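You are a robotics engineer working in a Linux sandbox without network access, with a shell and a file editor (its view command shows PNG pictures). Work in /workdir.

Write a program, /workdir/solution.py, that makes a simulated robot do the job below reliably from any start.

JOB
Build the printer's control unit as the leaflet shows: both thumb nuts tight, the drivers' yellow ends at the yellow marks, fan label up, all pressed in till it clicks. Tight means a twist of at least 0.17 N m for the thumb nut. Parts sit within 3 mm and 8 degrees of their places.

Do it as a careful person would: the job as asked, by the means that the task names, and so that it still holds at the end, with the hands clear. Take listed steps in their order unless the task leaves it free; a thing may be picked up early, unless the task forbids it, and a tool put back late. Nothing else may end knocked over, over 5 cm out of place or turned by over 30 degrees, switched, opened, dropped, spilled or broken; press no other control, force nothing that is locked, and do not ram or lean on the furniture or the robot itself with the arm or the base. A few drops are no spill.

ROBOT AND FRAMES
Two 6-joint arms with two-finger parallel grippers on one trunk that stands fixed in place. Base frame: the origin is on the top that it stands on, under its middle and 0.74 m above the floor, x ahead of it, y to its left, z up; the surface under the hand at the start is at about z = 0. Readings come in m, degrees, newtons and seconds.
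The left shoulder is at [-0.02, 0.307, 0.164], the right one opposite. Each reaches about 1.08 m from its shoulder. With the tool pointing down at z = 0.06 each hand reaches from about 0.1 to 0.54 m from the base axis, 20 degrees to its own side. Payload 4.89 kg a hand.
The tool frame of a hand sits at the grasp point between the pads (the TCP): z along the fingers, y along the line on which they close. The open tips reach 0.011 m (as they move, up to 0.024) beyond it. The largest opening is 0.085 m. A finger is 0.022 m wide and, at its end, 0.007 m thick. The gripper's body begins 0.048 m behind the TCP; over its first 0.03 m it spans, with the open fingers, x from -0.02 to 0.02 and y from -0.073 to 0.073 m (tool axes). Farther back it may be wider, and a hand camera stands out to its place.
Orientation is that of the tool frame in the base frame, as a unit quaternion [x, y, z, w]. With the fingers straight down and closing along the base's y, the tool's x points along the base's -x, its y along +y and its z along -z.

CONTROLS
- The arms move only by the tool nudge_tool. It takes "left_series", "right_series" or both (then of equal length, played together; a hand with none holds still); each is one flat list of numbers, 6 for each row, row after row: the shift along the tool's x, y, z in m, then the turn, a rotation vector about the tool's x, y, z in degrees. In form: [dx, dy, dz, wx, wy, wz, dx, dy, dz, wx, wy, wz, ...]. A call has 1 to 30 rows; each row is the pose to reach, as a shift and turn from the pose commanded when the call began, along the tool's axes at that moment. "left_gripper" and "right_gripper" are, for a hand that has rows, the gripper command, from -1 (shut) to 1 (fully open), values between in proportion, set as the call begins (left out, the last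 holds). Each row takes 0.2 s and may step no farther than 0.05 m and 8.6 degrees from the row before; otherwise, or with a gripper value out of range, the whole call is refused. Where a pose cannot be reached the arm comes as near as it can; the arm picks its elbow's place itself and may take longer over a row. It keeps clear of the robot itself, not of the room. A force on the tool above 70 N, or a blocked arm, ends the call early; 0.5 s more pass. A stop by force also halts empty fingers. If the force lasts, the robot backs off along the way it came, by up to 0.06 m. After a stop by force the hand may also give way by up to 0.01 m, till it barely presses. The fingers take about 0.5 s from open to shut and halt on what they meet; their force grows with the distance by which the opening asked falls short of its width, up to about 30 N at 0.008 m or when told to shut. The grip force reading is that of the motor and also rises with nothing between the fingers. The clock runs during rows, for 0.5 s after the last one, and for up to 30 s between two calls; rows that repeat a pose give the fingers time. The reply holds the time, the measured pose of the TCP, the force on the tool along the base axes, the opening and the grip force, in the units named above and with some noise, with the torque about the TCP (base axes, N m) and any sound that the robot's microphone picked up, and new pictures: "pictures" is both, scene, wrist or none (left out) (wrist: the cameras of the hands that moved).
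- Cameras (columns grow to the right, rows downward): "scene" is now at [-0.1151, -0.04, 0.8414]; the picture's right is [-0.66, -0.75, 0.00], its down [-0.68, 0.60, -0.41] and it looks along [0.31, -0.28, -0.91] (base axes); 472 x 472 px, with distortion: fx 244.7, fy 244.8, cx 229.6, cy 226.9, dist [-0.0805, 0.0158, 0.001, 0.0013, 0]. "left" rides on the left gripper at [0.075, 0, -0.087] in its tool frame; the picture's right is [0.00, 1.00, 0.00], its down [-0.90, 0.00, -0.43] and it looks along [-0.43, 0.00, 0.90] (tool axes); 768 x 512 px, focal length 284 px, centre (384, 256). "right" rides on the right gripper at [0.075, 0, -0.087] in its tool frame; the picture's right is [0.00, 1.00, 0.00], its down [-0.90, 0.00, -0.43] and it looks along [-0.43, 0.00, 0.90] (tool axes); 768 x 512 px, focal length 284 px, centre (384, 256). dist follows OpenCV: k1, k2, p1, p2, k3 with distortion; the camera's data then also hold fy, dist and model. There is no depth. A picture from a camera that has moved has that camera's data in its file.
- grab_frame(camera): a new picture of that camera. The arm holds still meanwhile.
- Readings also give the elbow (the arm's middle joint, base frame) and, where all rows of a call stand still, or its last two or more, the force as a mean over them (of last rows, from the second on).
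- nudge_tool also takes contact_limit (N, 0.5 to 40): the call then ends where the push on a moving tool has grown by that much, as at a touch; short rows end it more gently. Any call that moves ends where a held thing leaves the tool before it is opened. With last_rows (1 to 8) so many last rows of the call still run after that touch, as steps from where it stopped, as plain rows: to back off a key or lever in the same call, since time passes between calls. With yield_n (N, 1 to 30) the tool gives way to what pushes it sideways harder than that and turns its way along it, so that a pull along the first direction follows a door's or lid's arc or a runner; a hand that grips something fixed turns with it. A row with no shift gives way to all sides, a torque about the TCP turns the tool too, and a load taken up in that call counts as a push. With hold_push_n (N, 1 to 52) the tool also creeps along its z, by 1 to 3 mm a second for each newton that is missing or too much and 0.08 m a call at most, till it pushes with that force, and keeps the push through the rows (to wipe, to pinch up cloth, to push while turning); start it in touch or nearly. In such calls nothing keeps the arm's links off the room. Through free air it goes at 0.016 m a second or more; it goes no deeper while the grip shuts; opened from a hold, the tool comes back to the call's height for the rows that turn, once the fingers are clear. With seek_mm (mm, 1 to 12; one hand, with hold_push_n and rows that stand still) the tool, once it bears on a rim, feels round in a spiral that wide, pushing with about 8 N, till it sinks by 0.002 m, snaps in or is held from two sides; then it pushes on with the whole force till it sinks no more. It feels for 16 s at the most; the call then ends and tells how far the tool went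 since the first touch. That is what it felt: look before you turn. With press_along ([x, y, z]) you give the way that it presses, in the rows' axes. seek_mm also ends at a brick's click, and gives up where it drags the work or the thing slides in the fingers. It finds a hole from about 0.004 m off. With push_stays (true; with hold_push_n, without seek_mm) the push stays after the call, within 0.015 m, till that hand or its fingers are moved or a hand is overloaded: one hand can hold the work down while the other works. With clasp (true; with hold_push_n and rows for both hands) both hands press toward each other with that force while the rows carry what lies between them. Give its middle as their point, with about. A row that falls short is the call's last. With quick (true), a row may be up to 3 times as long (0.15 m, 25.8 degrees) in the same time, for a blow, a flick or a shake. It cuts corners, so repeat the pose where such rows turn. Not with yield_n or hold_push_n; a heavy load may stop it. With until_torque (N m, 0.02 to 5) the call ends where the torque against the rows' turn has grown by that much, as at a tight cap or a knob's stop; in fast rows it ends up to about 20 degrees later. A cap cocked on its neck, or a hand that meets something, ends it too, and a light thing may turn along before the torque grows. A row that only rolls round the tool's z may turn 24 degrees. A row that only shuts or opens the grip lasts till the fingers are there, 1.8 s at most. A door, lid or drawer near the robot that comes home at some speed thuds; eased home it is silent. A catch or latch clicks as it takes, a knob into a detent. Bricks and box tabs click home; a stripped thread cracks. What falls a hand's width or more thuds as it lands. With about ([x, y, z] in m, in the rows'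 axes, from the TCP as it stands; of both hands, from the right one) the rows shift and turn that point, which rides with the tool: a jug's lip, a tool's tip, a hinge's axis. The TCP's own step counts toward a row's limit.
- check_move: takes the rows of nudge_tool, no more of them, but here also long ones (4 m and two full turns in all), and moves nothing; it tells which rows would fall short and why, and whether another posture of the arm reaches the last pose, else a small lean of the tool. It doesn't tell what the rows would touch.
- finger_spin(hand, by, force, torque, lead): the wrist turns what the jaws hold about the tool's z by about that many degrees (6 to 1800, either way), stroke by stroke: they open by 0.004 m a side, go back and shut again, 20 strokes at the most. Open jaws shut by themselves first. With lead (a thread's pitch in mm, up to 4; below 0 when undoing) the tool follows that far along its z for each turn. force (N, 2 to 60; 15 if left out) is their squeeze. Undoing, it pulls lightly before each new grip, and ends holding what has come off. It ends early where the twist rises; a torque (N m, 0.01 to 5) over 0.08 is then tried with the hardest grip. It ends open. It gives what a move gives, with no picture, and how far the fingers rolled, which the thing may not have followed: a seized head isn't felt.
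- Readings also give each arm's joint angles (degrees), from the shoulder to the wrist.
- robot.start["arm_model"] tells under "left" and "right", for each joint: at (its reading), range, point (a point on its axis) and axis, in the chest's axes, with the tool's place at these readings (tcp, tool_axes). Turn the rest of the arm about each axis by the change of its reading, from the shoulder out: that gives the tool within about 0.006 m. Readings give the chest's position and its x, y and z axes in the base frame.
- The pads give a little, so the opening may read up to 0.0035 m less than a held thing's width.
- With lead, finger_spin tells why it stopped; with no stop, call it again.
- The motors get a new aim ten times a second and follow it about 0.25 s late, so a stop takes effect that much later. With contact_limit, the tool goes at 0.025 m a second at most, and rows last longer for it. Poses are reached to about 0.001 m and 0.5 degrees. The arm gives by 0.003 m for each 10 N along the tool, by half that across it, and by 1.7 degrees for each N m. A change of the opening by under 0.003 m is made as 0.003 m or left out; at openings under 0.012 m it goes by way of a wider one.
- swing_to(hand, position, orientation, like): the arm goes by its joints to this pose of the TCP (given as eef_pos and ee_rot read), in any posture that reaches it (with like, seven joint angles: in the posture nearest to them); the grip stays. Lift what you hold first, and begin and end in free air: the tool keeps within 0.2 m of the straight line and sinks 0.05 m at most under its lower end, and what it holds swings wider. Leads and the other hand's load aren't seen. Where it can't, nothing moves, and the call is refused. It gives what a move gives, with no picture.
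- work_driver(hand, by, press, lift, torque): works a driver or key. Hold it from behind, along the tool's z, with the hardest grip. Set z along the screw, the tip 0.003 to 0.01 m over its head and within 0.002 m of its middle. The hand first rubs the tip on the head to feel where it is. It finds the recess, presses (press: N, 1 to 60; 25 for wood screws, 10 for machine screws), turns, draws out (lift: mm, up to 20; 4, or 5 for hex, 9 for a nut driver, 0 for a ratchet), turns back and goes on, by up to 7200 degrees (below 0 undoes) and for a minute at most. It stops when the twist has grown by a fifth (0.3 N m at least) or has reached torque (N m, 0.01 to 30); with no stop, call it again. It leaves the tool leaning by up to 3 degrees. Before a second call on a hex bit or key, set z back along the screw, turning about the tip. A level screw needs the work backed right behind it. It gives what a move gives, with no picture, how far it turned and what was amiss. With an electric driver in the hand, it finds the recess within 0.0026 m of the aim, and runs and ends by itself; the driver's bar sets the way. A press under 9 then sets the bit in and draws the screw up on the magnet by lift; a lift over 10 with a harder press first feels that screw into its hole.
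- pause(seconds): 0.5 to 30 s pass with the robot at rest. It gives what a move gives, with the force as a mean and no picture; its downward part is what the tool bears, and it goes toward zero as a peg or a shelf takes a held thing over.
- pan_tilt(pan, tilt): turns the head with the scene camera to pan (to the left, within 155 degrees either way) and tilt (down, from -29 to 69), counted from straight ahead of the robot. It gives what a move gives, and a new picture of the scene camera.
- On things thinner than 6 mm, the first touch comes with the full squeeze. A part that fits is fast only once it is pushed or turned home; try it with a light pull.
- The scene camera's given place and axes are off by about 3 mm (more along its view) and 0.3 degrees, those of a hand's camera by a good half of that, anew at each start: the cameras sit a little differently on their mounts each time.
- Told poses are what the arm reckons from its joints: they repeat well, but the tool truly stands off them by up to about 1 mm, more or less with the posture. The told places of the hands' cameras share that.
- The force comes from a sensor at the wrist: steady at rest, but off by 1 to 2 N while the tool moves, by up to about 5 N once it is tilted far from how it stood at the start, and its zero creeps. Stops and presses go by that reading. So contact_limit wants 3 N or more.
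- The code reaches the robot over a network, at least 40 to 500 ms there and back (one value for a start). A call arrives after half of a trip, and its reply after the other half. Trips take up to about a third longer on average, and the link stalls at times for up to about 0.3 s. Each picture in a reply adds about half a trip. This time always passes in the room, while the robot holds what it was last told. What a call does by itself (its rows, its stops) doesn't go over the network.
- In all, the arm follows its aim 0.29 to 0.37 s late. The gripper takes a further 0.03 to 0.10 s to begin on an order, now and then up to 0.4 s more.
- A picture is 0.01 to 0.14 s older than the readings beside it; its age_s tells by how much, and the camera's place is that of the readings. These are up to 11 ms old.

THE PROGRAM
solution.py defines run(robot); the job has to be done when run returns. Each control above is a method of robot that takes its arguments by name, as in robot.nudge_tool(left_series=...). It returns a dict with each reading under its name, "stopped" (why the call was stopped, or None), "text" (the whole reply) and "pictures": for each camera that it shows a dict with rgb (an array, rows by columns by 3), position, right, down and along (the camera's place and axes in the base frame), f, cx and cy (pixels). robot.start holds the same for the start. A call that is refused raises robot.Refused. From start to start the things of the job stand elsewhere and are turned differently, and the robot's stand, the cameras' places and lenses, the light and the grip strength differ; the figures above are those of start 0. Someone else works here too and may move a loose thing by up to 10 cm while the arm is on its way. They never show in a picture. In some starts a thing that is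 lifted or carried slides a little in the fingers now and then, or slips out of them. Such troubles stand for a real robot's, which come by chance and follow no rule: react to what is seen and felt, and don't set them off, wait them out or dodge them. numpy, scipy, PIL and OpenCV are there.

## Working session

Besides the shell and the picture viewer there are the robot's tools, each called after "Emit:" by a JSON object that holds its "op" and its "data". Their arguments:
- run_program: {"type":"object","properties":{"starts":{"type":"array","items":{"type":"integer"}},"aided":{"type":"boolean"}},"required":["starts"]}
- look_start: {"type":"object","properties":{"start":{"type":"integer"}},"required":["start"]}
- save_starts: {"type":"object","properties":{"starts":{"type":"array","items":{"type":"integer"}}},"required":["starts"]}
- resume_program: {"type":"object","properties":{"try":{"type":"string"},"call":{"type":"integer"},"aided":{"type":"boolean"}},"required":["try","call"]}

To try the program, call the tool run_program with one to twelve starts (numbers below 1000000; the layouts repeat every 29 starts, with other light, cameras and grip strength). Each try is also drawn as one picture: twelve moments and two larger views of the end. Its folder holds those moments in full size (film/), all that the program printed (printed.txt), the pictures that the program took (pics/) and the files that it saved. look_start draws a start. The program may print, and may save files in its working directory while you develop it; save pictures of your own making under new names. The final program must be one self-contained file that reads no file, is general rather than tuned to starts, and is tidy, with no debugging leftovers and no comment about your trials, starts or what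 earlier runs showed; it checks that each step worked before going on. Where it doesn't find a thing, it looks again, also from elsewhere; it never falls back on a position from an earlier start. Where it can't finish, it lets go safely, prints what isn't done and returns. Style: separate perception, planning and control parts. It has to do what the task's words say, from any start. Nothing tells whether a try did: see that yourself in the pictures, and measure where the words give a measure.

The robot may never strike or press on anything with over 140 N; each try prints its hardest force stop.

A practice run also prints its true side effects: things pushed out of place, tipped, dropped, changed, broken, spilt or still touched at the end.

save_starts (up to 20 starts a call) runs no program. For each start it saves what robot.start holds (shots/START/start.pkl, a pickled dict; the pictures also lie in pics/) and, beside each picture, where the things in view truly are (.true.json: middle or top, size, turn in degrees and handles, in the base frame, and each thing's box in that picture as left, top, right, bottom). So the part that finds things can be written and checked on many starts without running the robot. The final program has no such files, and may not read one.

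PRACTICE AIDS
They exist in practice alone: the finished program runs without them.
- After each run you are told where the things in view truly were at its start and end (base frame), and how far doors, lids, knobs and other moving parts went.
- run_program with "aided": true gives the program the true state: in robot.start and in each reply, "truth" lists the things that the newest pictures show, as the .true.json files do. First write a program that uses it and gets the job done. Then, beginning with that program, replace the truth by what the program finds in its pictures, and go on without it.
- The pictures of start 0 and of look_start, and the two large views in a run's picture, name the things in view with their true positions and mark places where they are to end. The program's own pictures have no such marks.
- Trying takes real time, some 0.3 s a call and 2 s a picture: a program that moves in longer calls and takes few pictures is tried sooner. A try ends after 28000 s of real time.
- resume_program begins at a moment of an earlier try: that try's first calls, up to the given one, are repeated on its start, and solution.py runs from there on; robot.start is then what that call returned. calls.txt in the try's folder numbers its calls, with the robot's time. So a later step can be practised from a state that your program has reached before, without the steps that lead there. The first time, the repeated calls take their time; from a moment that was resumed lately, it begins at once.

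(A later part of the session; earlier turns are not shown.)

```bash
cd /workdir; cat src/70_skills.py src/80_job.py
```

```text
# =============================================================================
# Control: looking, picking, placing and fastening
# =============================================================================

NUT_TORQUE, NUT_LEAD = 0.23, 0.8 * MM
PROBES = sorted(itertools.product(np.arange(-3, 4) * 0.7 * MM, np.arange(-2, 3) * 0.7 * MM),
                key=lambda offset: np.hypot(offset[0], 1.4 * offset[1]))[:23]


class Hold:
    """A part in a hand; `frame` is its pose in the tool frame."""

    def __init__(self, arm, thing, grasp):
        self.arm, self.thing, self.kind, self.grasp, self.up = arm, thing, thing.kind, grasp, arm.tool[2, :3]
        miss = inverse(arm.tool) @ thing.frame @ grasp.frame
        centred = pose(miss[:3, 3] * (1, 0, 1), turn(1, np.arctan2(miss[0, 2], miss[0, 0])))
        self.frame = self.expected = centred @ inverse(grasp.frame)

    def points(self):
        return apply(self.frame, edge_points(self.kind.shape, 12 * MM))

    def tool_for(self, place, lift=0.0):
        return shifted(place, UP * lift) @ inverse(self.frame)

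    def height_over(self, place):
        return (self.arm.tool @ self.frame)[2, 3] - place[2, 3]

    def has_slid(self):
        return distance(self.frame, self.expected) > 2.5 * MM or angle_between(self.frame, self.expected) > 0.1 * DEG

    def check(self):
        width = self.grasp.width
        if not max(0 if self.grasp.rough else width - 3.5 * MM, 1 * MM) < self.arm.gap < width + 2.5 * MM:
            raise Trouble(f'the {self.kind.name} is not in the fingers as it should be')

    def look(self):
        """Measure how the part sits in the fingers; returns the picture without it."""
        picture = self.arm.picture()
        guess = self.frame if self.has_slid() else self.expected
        frame = fit_in_hand(self.kind, Colouring(picture), self.arm.tool, guess, self.up)
        if frame is not None:
            self.frame = frame
        return picture.without(self.kind.shape, self.arm.tool @ self.frame)

    def carry(self, place, terrain):
        """Bring the part over a place and take a picture there."""
        over = terrain.lifted(self.tool_for(place), hand_points(self.arm.gap, self.points()))
        self.arm.travel(over, terrain, load=self.points(), look=True)

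    def is_walled(self):
        """Whether the part resists a small shift sideways, as it does in its opening."""
        arm, start, force = self.arm, self.arm.aim, self.arm.force
        arm.follow([start @ pose((0, 2 * MM, 0))] * 2, pressing=True)
        resistance = (arm.force - force) @ start[:3, 1]
        arm.line(start)
        return resistance < -2.5

    def is_in(self, seat):
        """Whether the part has got past the rim of its opening."""
        if self.arm.clicked:
            return True
        excess = self.height_over(seat) - self.kind.fit.catch
        return excess < 0 if abs(excess) > (4 if self.has_slid() else 0.8) * MM else self.is_walled()

    def feel_round(self, tap):
        """Tap on the rim all round till the part sinks; tells whether it did."""
        arm, rim = self.arm, self.arm.tool
        across = rim[:3, 1]
        for x, y in PROBES:
            over = shifted(rim, x * np.cross(UP, across) + y * across + UP * MM)
            arm.follow([at_height(arm.aim, over[2, 3])] * 2 + [over] * 2
                       + paced([over, shifted(over, -UP * (tap + MM))], 1.8 * MM), pressing=True)
            self.check()
            if arm.clicked or arm.tool[2, 3] < rim[2, 3] - 1.6 * MM:
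                return True
        arm.line(shifted(rim, UP * 2 * MM))
        return False

    def feed(self, seat, short, tap):
        """Lower the part into its opening, at most to `short` above its seat."""
        for _ in range(3):
            if not self.arm.clicked:
                self.arm.touch_down(self.tool_for(seat, short or -2.5 * MM)[2, 3])
            self.check()
            if self.is_in(seat):
                return True
            if not self.feel_round(tap):
                break
        return False


class Cell:
    """Both arms at the table, with what is known of it."""
    SURVEY_OFFSETS = np.array([(0, 0, 0), (-35, 45, 0), (-15, -45, -20), (-55, 0, 20)]) * MM

    def __init__(self, robot):
        self.arms = left, right = Arm(robot, 'left'), Arm(robot, 'right')
        left.other, right.other = right, left
        self.scene = Scene([arm.chain.shoulder for arm in self.arms])
        self.offsets, self.hold = itertools.cycle(self.SURVEY_OFFSETS), None

    def survey(self):
        """Look the whole table over, each time from other places."""
        terrain, offset, pictures = self.scene.terrain(), next(self.offsets), []
        for name, tool in SURVEY_VIEWS:
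            arm = next(arm for arm in self.arms if arm.name == name)
            view = terrain.lifted(shifted(tool, offset), hand_points(FULL_GAP))
            if arm.can_travel(view, terrain):
                arm.travel(view, terrain, gap=FULL_GAP, look=True)
                pictures.append(arm.picture())
        if not self.scene.remap(pictures):
            raise Trouble('the chassis is not in sight')
        self.measure(self.scene.unit, BOARD_ON_CHASSIS, 0.2)

    def measure(self, base, offset, reach):
        """Look closely at a place on the unit or the stand."""
        if not base.refit(self.look_at(base.seat(offset)[:3, 3], reach), offset):
            raise Trouble(f'the {base.kind.name} is not where it seemed to be')

    def look_at(self, point, reach, avoid=None):
        terrain = self.scene.terrain()
        for arm, tool in itertools.islice(views_of(point, reach, self.arms, terrain, avoid), 12):
            if arm.can_travel(tool, terrain):
                arm.travel(tool, terrain, gap=FULL_GAP, look=True)
                return arm.picture()
        raise Trouble('no camera gets a view')

    def examine(self, thing):
        """Look closely at a thing, from a second side if in doubt; tells whether it is there."""
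        colourings = []
        for _ in range(2):
            avoid = colourings[0].picture.eye[:3, 3] if colourings else None
            picture = self.look_at(thing.centre, 0.14 + 0.55 * thing.kind.shape.radius, avoid)
            colourings.append(self.scene.learn(picture))
            sighting = thing.relocate(colourings, 14 * MM, trust=0)
            if sighting.is_convincing or sighting.worth < 1:
                break
        return sighting.is_convincing

    def things_like(self, kind):
        """The things of a kind: those that are known, then those that a close look confirms."""
        yield from reversed(self.scene.known(kind))
        for thing in self.scene.suspects(kind):
            if self.examine(thing):
                self.scene.add(thing)
                yield thing

    def pick(self, planner, transfer):
        """Take a part after a last look; False if it lies otherwise than was planned for."""
        thing, arm, grasp, terrain = planner.thing, transfer.arm, transfer.grasp, self.scene.terrain()
        planned, gap = thing.frame, grasp.width + 2 * SIDE_ROOM
        arm.travel(lookout(planned @ grasp.frame, terrain), terrain, gap=FULL_GAP, look=True)
        if not thing.relocate([self.scene.learn(arm.picture())], 8 * MM, trust=0.15).is_convincing:
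            if not self.examine(thing):
                raise Trouble(f'the {thing.kind.name} is not where it was')
        tool = thing.frame @ grasp.frame
        if (distance(planned, thing.frame) > 15 * MM or angle_between(planned, thing.frame) > 20 * DEG
                or planned[2, :3] @ thing.frame[2, :3] < np.cos(3 * DEG) or planner.room(arm, tool, gap) < -1 * MM):
            return False
        arm.travel(backed_off(tool, thing.kind), terrain, gap=gap)
        arm.creep(tool)
        arm.grip(0)
        hold = Hold(arm, thing, grasp)
        hold.check()
        self.hold = hold
        self.scene.loose.remove(thing)
        arm.line(shifted(arm.aim, UP * 20 * MM))
        hold.check()
        return True

    def let_go(self, room):
        arm, kind = self.hold.arm, self.hold.kind
        arm.grip(min(arm.gap + 2 * room, FULL_GAP))
        self.hold = None
        arm.line(backed_off(arm.aim, kind))

    def set_down(self, place):
        """Put the held part on the table."""
        hold = self.hold
        hold.carry(place, self.scene.terrain())
        self.scene.learn(hold.look())
        doubt = (6 if hold.has_slid() or hold.grasp.rough else 3) * MM
        hold.arm.reach(hold.tool_for(place, doubt))
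        hold.arm.touch_down(hold.tool_for(place, -doubt)[2, 3])
        self.let_go(SIDE_ROOM)
        self.scene.loose.append(Thing(hold.kind, hold.kind.settled(place)))

    def insert(self, base, offset):
        """Bring the held part into an opening of the unit or the stand, by what the hand camera sees of
        both and then by touch. Returns how far the fingers have to keep it from going home."""
        hold, arm, kind = self.hold, self.hold.arm, self.hold.kind
        hold.carry(base.seat(offset), self.scene.terrain())
        for height, from_afar in ((9 * MM, True), (3.5 * MM, False), (3.5 * MM, False)):
            hold.check()
            if base.kind is STAND:  # the fingers hide much of it
                base.refit(hold.look(), offset, least=0.7)
            elif not base.refit(hold.look(), offset) and from_afar:
                raise Trouble('the chassis is not where it was')
            seat, terrain = base.seat(offset), self.scene.terrain()
            short = max(-terrain.room_at_work(hold.tool_for(seat), hold.grasp.width + 2 * RELEASE_ROOM), 0)
            if short > allowed_shortfall(kind) + 1.5 * MM or arm.chain.solve(hold.tool_for(seat)) is None:
                raise Trouble(f'the {kind.name} has slid too far in the fingers')
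            short = min(short, allowed_shortfall(kind)) if short > 1 * MM else 0
            arm.reach(hold.tool_for(seat, kind.fit.travel + height + 2 * MM * hold.has_slid()), look=from_afar)
            arm.clicked = False
            if not from_afar and hold.feed(seat, short, LIGHT_TAP if base.kind is STAND else kind.fit.tap):
                return short
        raise Trouble(f'the {kind.name} does not go in')

    def bear_on(self, step):
        """Set the fingertips on a part in its seat. Returns the arm and how high the part stands over
        its seat; None if the fingers meet nothing."""
        kind, seat, terrain = step.kind, self.scene.unit.seat(step.seat), self.scene.terrain()
        arms = sorted(self.arms, key=lambda arm: arm.is_parked())
        presses = (press for margin in (WIDE, NARROW)
                   for press in TransferPlanner(arms, self.scene, Thing(kind, seat), [seat], margin).presses())
        arm, tool = next(((arm, tool) for arm, tool in presses if arm.can_travel(tool, terrain)), (None, None))
        if arm is None:
            raise Trouble(f'no hand gets on top of the {kind.name}')
        arm.travel(shifted(tool, UP * 25 * MM), terrain, gap=kind.fit.spread)
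        arm.reach(shifted(tool, UP * (kind.fit.travel + 2 * MM)))
        return arm, tool if arm.touch_down(tool[2, 3] - 4 * MM) else None

    def put_aside(self):
        """Put the held part down in the open, turned as it was picked up."""
        hold, terrain = self.hold, self.scene.terrain()
        planner = TransferPlanner(self.arms, self.scene, hold.thing, [hold.thing.frame], NARROW)
        places = itertools.islice(planner.open_places(hold.arm, hold.grasp), 20)
        hold.frame = hold.expected
        places = (place for place in places if hold.arm.can_travel(hold.tool_for(place), terrain, hold.points()))
        self.set_down(next(places, hold.thing.frame))

    def free_hands(self):
        """Put down what a hand holds, and lift the hands clear."""
        if self.hold and self.hold.arm.gap > 1 * MM:
            self.put_aside()
        self.hold = None
        for arm in self.arms:
            if arm.tool[2, 3] < 0.12:
                arm.grip(min(arm.gap + 2 * RELEASE_ROOM, FULL_GAP))
                arm.line(arm.aim @ pose((0, 0, -30 * MM)))
            clear = arm.aim.copy()
            clear[0, 3], clear[2, 3] = min(clear[0, 3], 0.55), max(clear[2, 3], 0.17)
            if distance(clear, arm.aim) > 5 * MM and arm.chain.solve(clear) is not None:
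                arm.line(clear, 20 * MM)


# =============================================================================
# The job: the leaflet's steps, one after the other
# =============================================================================

class Task:
    """One step of the leaflet. After any trouble it looks the table over anew and tries again."""
    ATTEMPTS, TRANSFERS = 8, 9

    def __init__(self, cell, step):
        self.cell, self.scene, self.step, self.kind = cell, cell.scene, step, step.kind
        self.failures, self.is_fast = Counter(), False

    def carry_out(self):
        """Tells whether the part is in its place and fast."""
        for attempt in range(self.ATTEMPTS):
            try:
                if attempt or self.scene.unit is None:
                    self.cell.free_hands()
                    self.cell.survey()
                for _ in range(self.TRANSFERS):
                    if self.step in self.scene.done:
                        self.secure()
                        return True
                    self.move_on()
            except Trouble as trouble:
                print(f'{self.kind.name}: {trouble}')
        return False

    def plan(self):
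        """The planner and transfer for some part of the kind, and what the part is bound for."""
        stand = next(self.cell.things_like(STAND), None) if self.kind in FUSES else None
        for thing in self.cell.things_like(self.kind):
            base, offsets = (stand, HOLDERS) if stand and not thing.raised else (self.scene.unit, [self.step.seat])
            seats, failed = [base.seat(offset) for offset in offsets], [key for key, n in self.failures.items() if n > 1]
            planners = [TransferPlanner(self.cell.arms, self.scene, thing, seats, margin) for margin in (WIDE, NARROW)]
            for shunned, planner in itertools.product([failed, []] if failed else [[]], planners):
                if transfer := planner.next_transfer(shunned):
                    return planner, transfer, base
        raise Trouble(f'no {self.kind.name} is in sight and within reach')

    def move_on(self):
        """Pick the part up and put it on the table, in the fuse stand or in its seat."""
        planner, transfer, base = self.plan()
        offset = inverse(base.frame) @ transfer.target
        if transfer.final and base.kind is STAND:
            self.cell.measure(base, offset, 0.15)
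        self.failures[transfer.key] += 1
        if self.cell.pick(planner, transfer):
            if not transfer.final:
                self.cell.set_down(transfer.target)
            elif base is self.scene.unit:
                self.seat_part(offset)
            else:
                self.cell.insert(base, offset)
                self.cell.let_go(SIDE_ROOM)
                self.scene.loose.append(Thing(self.kind, base.seat(offset), raised=True))
        self.failures[transfer.key] -= 1

    def seat_part(self, offset):
        cell, hold, arm = self.cell, self.cell.hold, self.cell.hold.arm
        short = cell.insert(self.scene.unit, offset)
        if self.kind is BOARD:
            arm.press([8])
            self.is_fast = True
        elif self.kind is not NUT and not short:
            arm.press([16, 26, 36, 44])
            if not arm.clicked and not hold.is_walled():
                raise Trouble(f'the {self.kind.name} is not in its opening')
        self.scene.tick_off(self.step)
        if self.kind is NUT:
            cell.hold = None
            self.is_fast = arm.spin(NUT_TORQUE, NUT_LEAD)
            arm.line(backed_off(arm.aim, NUT))
        else:
            self.is_fast |= arm.clicked
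            cell.let_go(RELEASE_ROOM)

    def secure(self):
        """Make sure that a part in its seat is fast: a nut tight and down, any other part pressed home."""
        if self.is_fast and self.kind is not NUT:
            return
        arm, tool = self.cell.bear_on(self.step)
        if tool is None:
            self.scene.take_back()
            raise Trouble(f'the {self.kind.name} is not in its seat')
        if self.kind is not NUT:
            arm.clicked = False
            arm.press([24, 36, 48], widen=self.kind.fit.spread > 0)
            self.is_fast = True
        height = arm.tool[2, 3] - tool[2, 3]
        arm.line(shifted(tool, UP * 20 * MM))
        if (arm.clicked and self.kind is not NUT) or (self.is_fast and height < 2 * MM):
            return
        self.is_fast = False
        if self.kind is not NUT:
            self.scene.take_back()
            raise Trouble(f'the {self.kind.name} does not go home')
        arm.grip(34 * MM)
        arm.reach(shifted(tool, UP * (height + NUT.fit.floor - NUT.fit.top - 1.5 * MM)))
        self.is_fast = arm.spin(NUT_TORQUE, NUT_LEAD)
        raise Trouble('the thumb nut has to be checked again')


def run(robot):
    cell = Cell(robot)
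    undone = list(itertools.dropwhile(lambda step: Task(cell, step).carry_out(), LEAFLET))
    try:
        cell.free_hands()
    except Trouble as trouble:
        print(f'The hands may not be clear: {trouble}')
    print('Not done: ' + ', '.join(step.kind.name for step in undone) if undone else 'The control unit is built.')
```

```bash
cd /workdir; cat src/50_planning.py
```

```text
# =============================================================================
# Planning: free space, grasps, transfers and routes
# =============================================================================

class Terrain:
    """How high the things on the table stand, as maps that are grown by various radii."""
    FINE, STEP, LINK_BALL = MAP_CELL / 4, 0.1 * MM, ((6, 50), (10, 45), (13, 35), (15, 20))

    def __init__(self, clutter, things):
        clutter = np.uint16(clutter / self.STEP)
        drawn, tops = np.zeros(np.multiply(clutter.shape, 4), np.uint16), []
        for thing in things:
            for piece in thing.kind.shape.pieces:
                corners = apply(thing.frame, [(x, y, z) for z in (piece.z0, piece.z1) for x, y in piece.outline])
                tops.append((corners[:, 2].max() / self.STEP, (corners[:, :2] - MAP_LOW) / self.FINE - 0.5))
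        for top, cells in sorted(tops, key=lambda entry: entry[0]):
            cv2.fillConvexPoly(drawn, cv2.convexHull(np.int32(cells[:, ::-1] * 16)), float(top), shift=4)
        fine = np.maximum(drawn, cv2.resize(clutter, drawn.shape[::-1], interpolation=cv2.INTER_NEAREST))
        self.coarse = cv2.dilate(fine, np.ones((4, 4)), anchor=(0, 0))[::4, ::4].copy()
        self.maps = {'fingers': (cv2.dilate(fine, disc(1)), self.FINE), 'body': (cv2.dilate(fine, disc(4)), self.FINE),
                     'parts': (cv2.dilate(self.coarse, disc(4)), MAP_CELL),
                     'travel': (np.maximum(cv2.dilate(self.coarse, disc(5)), 40 * MM / self.STEP), MAP_CELL),
                     'links': (np.max([cv2.dilate(self.coarse, disc(cells)) + lift * MM / self.STEP
                                       for cells, lift in self.LINK_BALL], 0), MAP_CELL)}

    def room(self, points, layer):
        """How far the lowest of these points is above a map."""
        heights, cell = self.maps[layer]
        rows, columns = ((points[:, :2] - MAP_LOW) / cell).astype(int).T
        return float(np.min(points[:, 2] - self.STEP * heights.take(rows * heights.shape[1] + columns, mode='clip')))

    def room_at_work(self, tool, gap):
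        fingers, body = (apply(tool, points) for points in gripper_points(round(gap / MM)))
        return min(self.room(fingers, 'fingers') - 0.3 * MM, self.room(body, 'body') - 2.5 * MM)

    def has_room_for(self, points):
        """Whether a part with these points would lie on bare table."""
        return inside_work_area(points).all() and self.room(points * (1, 1, 0), 'parts') > -1 * MM

    def room_in_travel(self, tool, points):
        return self.room(apply(tool, points), 'travel') - 15 * MM

    def lifted(self, tool, points):
        """The pose, raised if these points of the tool are too low for travel."""
        return shifted(tool, UP * max(-self.room_in_travel(tool, points), 0))

    def room_for_links(self, spheres):
        return self.room(np.vstack(spheres[1:3])[:, :3], 'links')

    def free_spots(self, radius, wishes, arm_bases):
        """For each wished point in turn a place near it with bare table all round; they are spread
        out, and not close to the arms' bases."""
        room = ndimage.distance_transform_edt(self.coarse < 1 * MM / self.STEP) * MAP_CELL
        usable = (room > radius) & inside_work_area(MAP_POINTS, 0.05) & (MAP_POINTS[..., 0] > 0.08)
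        for base in arm_bases:
            usable &= np.linalg.norm(MAP_POINTS - base[:2], axis=2) > 0.23
        points, bonus, spots = MAP_POINTS[usable], 4 * np.minimum(room[usable], radius + 0.05), []
        for wish in wishes:
            if len(points):
                spots.append(points[np.argmin(np.linalg.norm(points - wish, axis=1) - bonus)])
                apart = np.linalg.norm(points - spots[-1], axis=1) > 0.085
                points, bonus = points[apart], bonus[apart]
        return spots


SIDE_WALL, WIDE, NARROW, LAST_RESORT = 0.615, 14 * MM, -2 * MM, -9 * MM
CAMERA_POST = np.array([(-0.09, 0, z, 0.063) for z in np.arange(0, 0.9, 0.06)] + [(-0.04, 0, 0.04, 0.04)])


def sphere_room(a, b):
    return np.min(np.linalg.norm(a[:, None, :3] - b[:, :3], axis=2) - a[:, 3:] - b[:, 3])


def robot_room(spheres, other_arm):
    """How far an arm keeps from itself, the camera post, the other arm and the side wall."""
    trunk, outer, arm = spheres[0], np.vstack(spheres[2:]), np.vstack(spheres)
    return min(sphere_room(trunk, outer) + 4 * MM, sphere_room(outer, CAMERA_POST) - 28 * MM,
               sphere_room(arm, np.vstack([CAMERA_POST, other_arm])), SIDE_WALL - np.max(arm[:, 1] + arm[:, 3]))


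Grasp = namedtuple('Grasp', 'frame width area rough', defaults=[False])
SIDE_ROOM, RELEASE_ROOM = 4 * MM, 2.5 * MM


def pad_position(kind, handle, approach, floors):
    """Fingertip positions, the best first, at which a pad covers much of a handle, keeps above
    the floors (up, level) and misses the rest of the part; with the area covered."""
    axis, plane = handle.axis, [1 - handle.axis, 2]
    basis = np.array([approach[plane], (-approach[2], approach[plane[0]])])

    def grid(low, high, steps):
        return np.stack(np.meshgrid(*np.linspace(low, high, steps).T), -1).reshape(-1, 2)

    def covered(points, margin):
        along, across = np.moveaxis(np.float32(points @ basis.T) - np.float32(tips @ basis.T)[:, None], -1, 0)
        along, across = along - margin, np.abs(across) - PAD_WIDTH / 2 - margin
        return (along < 0) & (across < 0) & (along + across < -0.6 * PAD_CORNER)

    low, high = handle.low[plane], handle.high[plane]
    tips = grid(low - 10 * MM, high + 10 * MM, 56)
    for up, level in floors:
        tips = tips[tips @ up[plane] + np.min(pad_outline(0) @ basis @ up[plane]) > level]
    for piece in kind.shape.pieces:
        a, b = np.append(piece.outline.min(0), piece.z0), np.append(piece.outline.max(0), piece.z1)
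        if any(a[axis] < end and b[axis] > start for start, end in (
                (handle.low[axis] - 15 * MM, handle.low[axis] - 0.3 * MM),
                (handle.high[axis] + 0.3 * MM, handle.high[axis] + 15 * MM))):
            tips = tips[~covered(grid(a[plane], b[plane], 9), 1 * MM).any(1)]
    if not len(tips):
        return []
    area = covered(grid(low + (high - low) / 24, high - (high - low) / 24, 12), 0).mean(1) * np.prod(high - low)
    depth, offset = basis @ (tips - (low + high) / 2).T
    ample = min(np.prod(high - low), 3.5e-4)
    order = np.argsort(-1.2 * np.minimum(area / ample, 1) + 8 * depth + 12 * np.abs(offset))
    return [(tips[i], area[i]) for i in order[:150:3] if area[i] > min(30 * MM ** 2, 0.2 * ample)]


def pierces(shape, points):
    """Whether any of the points lies in or next to one of a shape's pieces."""
    low = np.array([(*piece.outline.min(0), piece.z0) for piece in shape.pieces]) - 2 * MM
    high = np.array([(*piece.outline.max(0), piece.z1) for piece in shape.pieces]) + 2 * MM
    near = points[np.all((points > low.min(0)) & (points < high.max(0)), 1)][:, None]
    return bool(np.any(np.all((near > low) & (near < high), 2)))


@functools.cache
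def grasps_between(kind, source, target):
    """Grasps that suit a part on two floors, each given as (up in the part's frame, level)."""
    floors = [(np.array(up), level) for up, level in (source, target)]
    found = []
    for handle in kind.handles:
        closing = np.eye(3)[handle.axis]
        first, second = (up for up, _ in floors)
        swing = np.arctan2(np.cross(first, second) @ closing, first @ second)
        if max(abs(first @ closing), abs(second @ closing)) > 0.05 or abs(swing) > 130 * DEG:
            continue
        tilts = (np.array([0, 20, -20, 35, -35]) * DEG if abs(swing) < 10 * DEG
                 else swing - np.sign(swing) * np.array([28, 35, 42, 49, 56]) * DEG)
        width = handle.high[handle.axis] - handle.low[handle.axis]
        body = gripper_points(round((width + 2 * SIDE_ROOM) / MM))[1]
        for tilt in tilts:
            approach = -turn(handle.axis, tilt) @ first
            positions = pad_position(kind, handle, approach, floors)
            for flip in (1, -1):
                for position, area in positions:
                    tip = (handle.low + handle.high) / 2
                    tip[[1 - handle.axis, 2]] = position
                    frame = pose(tip - approach * fingertip_reach(width), axes_from(approach, flip * closing))
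                    points = apply(frame, body)
                    if all(np.min(points @ up) > level + 2 * MM for up, level in floors) and not pierces(kind.shape, points):
                        found.append(Grasp(frame, width, area))
                        break
    if kind is NUT and found and floors[0][0][2] > 0.99:
        found = [grasp._replace(frame=twin @ grasp.frame) for grasp in found for twin in kind.twins[:6]]
    return found


def rough_grasps(thing, terrain):
    """Pinches from all sides, as deep as the terrain allows, for a part whose handles are out of reach."""
    middle = apply(thing.frame, thing.kind.shape.mass_centre)
    points = apply(thing.frame, edge_points(thing.kind.shape, 2 * MM))
    found = []
    for heading, tilt in itertools.product(np.arange(24) * 15 * DEG, np.array([0, 18, -18, 35, -35, 50, -50]) * DEG):
        tool = hand_pose(middle, heading, tilt)
        across = apply(inverse(tool), points)[:, 1]
        width, reach = np.ptp(across), fingertip_reach(min(np.ptp(across), FULL_GAP))
        if width > FULL_GAP - 2 * SIDE_ROOM:
            continue
        tool = tool @ pose((0, across.min() + width / 2, 5 * MM - reach))
        jaws = [(x, y, reach) for x in (-9 * MM, 0, 9 * MM) for y in np.linspace(-width / 2, width / 2, 12)]
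        room = min(terrain.room_at_work(tool, width + 2 * SIDE_ROOM), terrain.room(apply(tool, jaws), 'fingers'))
        tool = shifted(tool, UP * max(1 * MM - room, 0))
        local = apply(inverse(tool), points)
        pinched = local[(np.abs(local[:, 0]) < PAD_WIDTH / 2) & (local[:, 2] < reach)]
        area = cv2.contourArea(cv2.convexHull(np.float32(pinched[:, ::2] / MM))) * MM ** 2 if len(pinched) > 2 else 0
        if area > 25 * MM ** 2:
            askew = 1 - np.abs(tool[:3, 1] @ thing.frame[:3, :2]).max()
            found.append((3 * askew + 60 * MM ** 2 / area + 0.3 * abs(tilt),
                          Grasp(inverse(thing.frame) @ tool, width, area, True)))
    return [grasp for _, grasp in sorted(found, key=lambda entry: entry[0])]


def table_floor(kind, frame):
    """The floor that the table makes under a part, raised by a little room for the fingers."""
    up = kind.rest_of(frame)[2, :3]
    heights = kind.shape.vertices @ up
    return tuple(np.round(up, 4)), round(heights.min() + min(0.14 * np.ptp(heights), 1.5 * MM), 5)


def lean_of(tool):
    return np.arccos(np.clip(-tool[2, 2], -1, 1))


def backed_off(tool, kind):
    """The pose from which open fingers slide onto a part."""
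    return tool @ pose((0, 0, -np.clip(kind.shape.radius, 30 * MM, 75 * MM)))


def lookout(tool, terrain):
    """A pose behind a grasp from which the hand camera looks down on the part."""
    if tool[2, 0] < 0:
        tool = pose(tool[:3, 3], axes_from(-UP, tool[:3, 1]))
    return terrain.lifted(tool @ pose((0, 0, -40 * MM)), hand_points(FULL_GAP))


def allowed_shortfall(kind):
    """How far above its seat a part may be let go, to be pressed home from the top."""
    return 0 if kind in (BOARD, NUT) else kind.fit.travel - 3.5 * MM


class Transfer(namedtuple('Transfer', 'arm grasp target final cost')):
    @property
    def key(self):
        return self.arm.name, self.grasp.frame.round(2).tobytes(), self.final


class TransferPlanner:
    """Finds the next pick and place that brings a part nearer to one of some seats. A part that can't
    go there at once is set down in between: turned, stood up, or where the other arm reaches it."""
    HEADINGS = np.arange(12) * 30 * DEG

    def __init__(self, arms, scene, thing, seats, margin):
        self.arms, self.thing, self.kind, self.seats, self.margin = arms, thing, thing.kind, seats, margin
        self.terrain, self.whole_terrain = scene.terrain(without=thing), scene.terrain()
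        self.outline, self.known = edge_points(self.kind.shape, 12 * MM), {}
        self.rests = {table_floor(self.kind, rest @ twin): rest @ twin
                      for rest in self.kind.firm_rests for twin in self.kind.twins[::-1]}
        radius = min(self.kind.shape.radius, 55 * MM) + 15 * MM
        on_the_way, between_arms = (2 * thing.centre[:2] + seats[0][:2, 3]) / 3, (0.33, 0)
        self.spots = self.terrain.free_spots(radius, [on_the_way, on_the_way, between_arms] * 5, scene.arm_bases)

    def room(self, arm, tool, gap):
        """The room under an arm that works at this pose; -inf where it can't get there from above."""
        key = arm.name, tool.round(5).tobytes(), gap
            self.known[key] = -np.inf
            low, high = (arm.chain.solve(shifted(tool, UP * lift), 6 * DEG) for lift in (0, 70 * MM))
            if low is not None and high is not None and np.abs(high - low).max() < 45 * DEG:
                room, spheres = self.terrain.room_at_work(tool, gap), arm.chain.spheres(low)
                if (room > -self.kind.fit.travel and self.terrain.room_for_links(spheres) > 0
                        and all(robot_room(s, arm.other.parked) > self.margin for s in (spheres, arm.chain.spheres(high)))):
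                    self.known[key] = room

    def can_pick(self, source, arm, grasp):
        return self.room(arm, source @ grasp.frame, grasp.width + 2 * SIDE_ROOM) >= 0

    def strain(self, grasp, *places):
        """A cost for small contact areas and for leaning."""
        return 25 * MM ** 2 / grasp.area + 0.4 * max(lean_of(place @ grasp.frame) for place in places)

    def seatings(self, floor):
        """Transfers that suit a seat, best with the camera looking down on it, for a part that lies on
        this floor. Only fuses can't stand first."""
        if floor not in self.known:
            fit, found = self.kind.fit, self.known.setdefault(floor, [])
            levels = (fit.floor, fit.top - 6.8 * MM) if floor[0][2] > 0.99 else (fit.floor, 2 * MM) * (self.kind in FUSES)
            grasps = [grasp for level in levels for grasp in grasps_between(self.kind, floor, ((0, 0, 1), level))]
            for grasp, arm, seat, twin in itertools.product(grasps, self.arms, self.seats, self.kind.twins):
                tool = seat @ twin @ grasp.frame
                if tool[2, 0] > -0.4 and (self.kind is not NUT or lean_of(tool) < 2 * DEG):
                    short = max(0, *(-self.room(arm, tool, grasp.width + 2 * room) for room in (0, RELEASE_ROOM)))
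                    cost = lean_of(tool) + 4 * max(-tool[2, 0], 0) + 0.3 * (short > 0) + 50 * short
                    if short <= allowed_shortfall(self.kind):
                        found.append(Transfer(arm, grasp, seat @ twin, True, cost))
        return self.known[floor]

    def into_seat(self, source):
        found = [option._replace(cost=option.cost + self.strain(option.grasp, source, option.target))
                 for option in self.seatings(table_floor(self.kind, source)) if self.can_pick(source, *option[:2])]
        return sorted(found, key=lambda transfer: transfer.cost)

    def fits(self, arm, grasp, target):
        return self.can_pick(target, arm, grasp) and self.terrain.has_room_for(apply(target, self.outline))

    def via_table(self, source, spots, stops):
        """Transfers to the table from which the seat takes at most `stops` more set-downs."""
        options = [(self.strain(grasp, source, rest), arm, grasp, rest)
                   for floor, rest in self.rests.items() if stops or self.seatings(floor)
                   for grasp in grasps_between(self.kind, table_floor(self.kind, source), floor)
                   for arm in self.arms if self.can_pick(source, arm, grasp)]
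        for spot in spots:
            found = []
            for (strain, arm, grasp, rest), heading in itertools.product(options, self.HEADINGS):
                target = flat_pose(*spot, 0, heading) @ rest
                if self.fits(arm, grasp, target):
                    cost = strain + self.cost_to_go(target, stops) + 0.1 * angle_between(source, target)
                    found.append(Transfer(arm, grasp, target, False, cost))
            yield from sorted((t for t in found if np.isfinite(t.cost)), key=lambda transfer: transfer.cost)[:8]

    def cost_to_go(self, source, stops):
        key = source.round(4).tobytes(), stops
            nearby = sorted(self.spots, key=lambda spot: np.linalg.norm(spot - source[:2, 3]))[:1]
            onward = self.via_table(source, nearby, stops - 1) if stops else iter(self.into_seat(source))
            self.known[key] = getattr(next(onward, None), 'cost', np.inf)

    def open_places(self, arm, grasp, pitch=0):
        """Places where a hand can put the part down as it lies now, or pitched by some degrees."""
        rotation = (self.thing.frame @ grasp.frame)[:3, :3] @ turn(1, pitch * DEG) @ grasp.frame[:3, :3].T
        lying = shifted(grounded(self.kind.shape, rotation), UP * MM)
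        places = (flat_pose(*spot, 0, heading) @ lying
                  for spot in self.spots for heading in sorted(wrap(self.HEADINGS), key=abs))
        return (place for place in places if self.fits(arm, grasp, place))

    def into_the_open(self, source):
        """Transfers that only get a part out of a tight place, or tip it out of an awkward pose."""
        for pitch, grasp, arm in itertools.product((0, 60, -60), rough_grasps(self.thing, self.terrain), self.arms):
            if self.can_pick(source, arm, grasp):
                useful = (place for place in self.open_places(arm, grasp, pitch)
                          if any(np.isfinite(self.cost_to_go(self.kind.settled(place), stops)) for stops in (0, 1)))
                for place in itertools.islice(useful, 0, 7, 3):
                    yield Transfer(arm, grasp, place, False, 0)

    def presses(self):
        """(arm, tool) with which the fingertips bear on top of the seated part."""
        fit, seat = self.kind.fit, self.seats[0]
        top = seat[:3, 3] + UP * fit.top
        for tilt, arm, heading in itertools.product((0, 12, -12, 25, -25, 35), self.arms, range(0, 360, 90)):
            tool = hand_pose(top, yaw_of(seat) + heading * DEG, tilt * DEG)
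            pad = apply(tool, [(x, 0, z) for z, x in pad_outline(fingertip_reach(fit.spread))])
            tool = shifted(tool, top - pad[pad[:, 2] < pad[:, 2].min() + 0.1 * MM].mean(0))
            if self.room(arm, tool, fit.spread) >= -1.5 * MM:
                yield arm, tool

    def is_passable(self, transfer):
        """Whether the arm has a way for each leg of a transfer."""
        arm, grasp, terrain = transfer.arm, transfer.grasp, self.whole_terrain
        pick, place = self.thing.frame @ grasp.frame, transfer.target @ grasp.frame
        view, empty = lookout(pick, terrain), hand_points(FULL_GAP)
        legs = ((arm.park_pose, backed_off(place, self.kind), empty), (arm.aim, view, empty),
                (view, backed_off(pick, self.kind), hand_points(grasp.width + 2 * SIDE_ROOM)),
                (pick, place, hand_points(grasp.width, apply(inverse(grasp.frame), self.outline))))
        return all(plan_route(arm.chain, start, goal, terrain, points, arm.other.parked, self.margin)
                   for start, goal, points in legs)

    def next_transfer(self, shunned=()):
        """The transfer that needs the fewest set-downs, other than those with these keys; or None."""
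        source = self.thing.frame
        if not any(map(self.seatings, [table_floor(self.kind, source), *self.rests])):
            return None
        transfers = itertools.chain(self.into_seat(source), self.via_table(source, self.spots, 0),
                                    self.via_table(source, self.spots[:8], 1), self.into_the_open(source))
        return next((option for option in transfers if option.key not in shunned and self.is_passable(option)), None)


def upper_envelope(values):
    """The lowest concave sequence that is nowhere under the values."""
    out = np.array(values, float)
    for i, j in itertools.combinations(range(len(out)), 2):
        out[i:j + 1] = np.maximum(out[i:j + 1], np.linspace(values[i], values[j], j - i + 1))
    return out


def plan_route(chain, start, goal, terrain, points, other_arm, margin):
    """Tool poses from over the start to over the goal, straight or round the arm's base, and
    lifted where they have to be; or None. The points stand for the hand and what it holds."""
    def sweep(first, last, straight):
        count = int(np.max(np.abs(last - first) * (3, 3, 3, 2, 2, 1)) / (9 * DEG)) + 2
        tools = [chain.tool(q) for q in np.linspace(first, last, count)]
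        line = np.linspace(tools[0][:3, 3], tools[-1][:3, 3], count)
        return [pose(position, tool[:3, :3]) for position, tool in zip(line, tools)] if straight else tools

    def lift_for(tool):
        q = chain.solve(tool)
        links = terrain.room_for_links(chain.spheres(q)) - 10 * MM if q is not None else np.inf
        return max(min(margin, 0) - min(terrain.room_in_travel(tool, points), links), 0)

    def lifted(tools):
        lifts = upper_envelope([lift_for(tool) for tool in tools])
        tools = [shifted(tool, UP * lift) for tool, lift in zip(tools, lifts)]
        joints = [chain.solve(tool) for tool in tools]
        if any(q is None for q in joints) or np.abs(np.diff(joints, axis=0)).max() > 30 * DEG:
            return None
        return tools if all(robot_room(chain.spheres(q), other_arm) > margin for q in joints[1:]) else None

    first, last = (chain.solve(shifted(tool, UP * lift_for(tool))) for tool in (start, goal))
    arrival = chain.solve(goal)
    if any(q is None for q in (first, last, arrival)):
        return None
    if terrain.room_for_links(chain.spheres(arrival)) < 2 * min(margin, 0):
        return None
    middle = (first + last) / 2
    detours = [np.array([heading, lift * DEG, elbow * DEG, (lift + elbow) * DEG, 90 * DEG, middle[5]])
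               for lift, elbow in ((-5, 115), (-15, 110), (5, 95), (-5, 85)) for heading in (middle[0], 0)]
    routes = itertools.chain(
        (sweep(first, last, straight) for straight in (True, False)),
        (sweep(first, detour, straight) + sweep(detour, last, straight)[1:]
         for detour in detours for straight in (True, False)))
    return next(filter(None, map(lifted, routes)), None)


def hand_points(gap, load=None):
    points = np.vstack(gripper_points(round(gap / MM)))[::3]
    return points if load is None else np.vstack([points, load])


def hand_pose(position, heading, tilt=0.0):
    """The fingers pointing down; at heading 0 the camera is on the robot's side."""
    return pose(position, turn(2, heading) @ np.diag([-1.0, 1, -1]) @ turn(1, tilt))


SURVEY_VIEWS = [(name, hand_pose((x, y, 0.3), heading * DEG, tilt * DEG)) for name, x, y, heading, tilt in (
    ('left', 0.5, 0.0, 0, 0), ('left', 0.2, 0.0, 0, 0), ('left', 0.3, 0.1, -90, 20), ('left', 0.5, 0.2, 45, 20),
    ('right', 0.4, -0.2, 45, 20), ('right', 0.4, -0.5, -45, 20), ('right', 0.4, -0.7, -45, 20),
    ('right', 0.5, -0.8, 45, 20), ('right', 0.3, -0.9, -90, 20))]


def views_of(point, reach, arms, terrain, avoid=None):
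    """(arm, tool) from which a camera sees a point from about this far above, the handiest first.
    With `avoid`, the camera keeps away from that position."""
    options = []
    for arm, heading, tilt, slant in itertools.product(arms, np.arange(12) * 30 * DEG, (0, 25, -25), (12, 28)):
        tool = hand_pose((0, 0, 0), heading, tilt * DEG)
        ray = tool[:3, :3] @ turn(1, -slant * DEG)[:, 2]
        tool = shifted(tool, point - reach * ray - apply(tool, arm.camera.mount[:3, 3]))
        q = arm.chain.solve(tool, 8 * DEG)
        if q is not None and (avoid is None or np.linalg.norm(point - reach * ray - avoid) > 0.4 * reach):
            lift = max(-terrain.room_in_travel(tool, hand_points(FULL_GAP)), 0)
            cost = 2 * np.arccos(-ray[2]) + 0.01 * abs(tilt) + 25 * lift + 0.3 * np.abs(q - arm.joints).max()
            options.append((cost + 0.5 * (not arm.other.is_parked()), arm, shifted(tool, UP * lift)))
    for _, arm, tool in sorted(options, key=lambda option: option[0]):
        q = arm.chain.solve(tool, 8 * DEG)
        if q is not None and terrain.room_for_links(arm.chain.spheres(q)) > 0:
            if robot_room(arm.chain.spheres(q), arm.other.parked) > 20 * MM:
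                yield arm, tool
```

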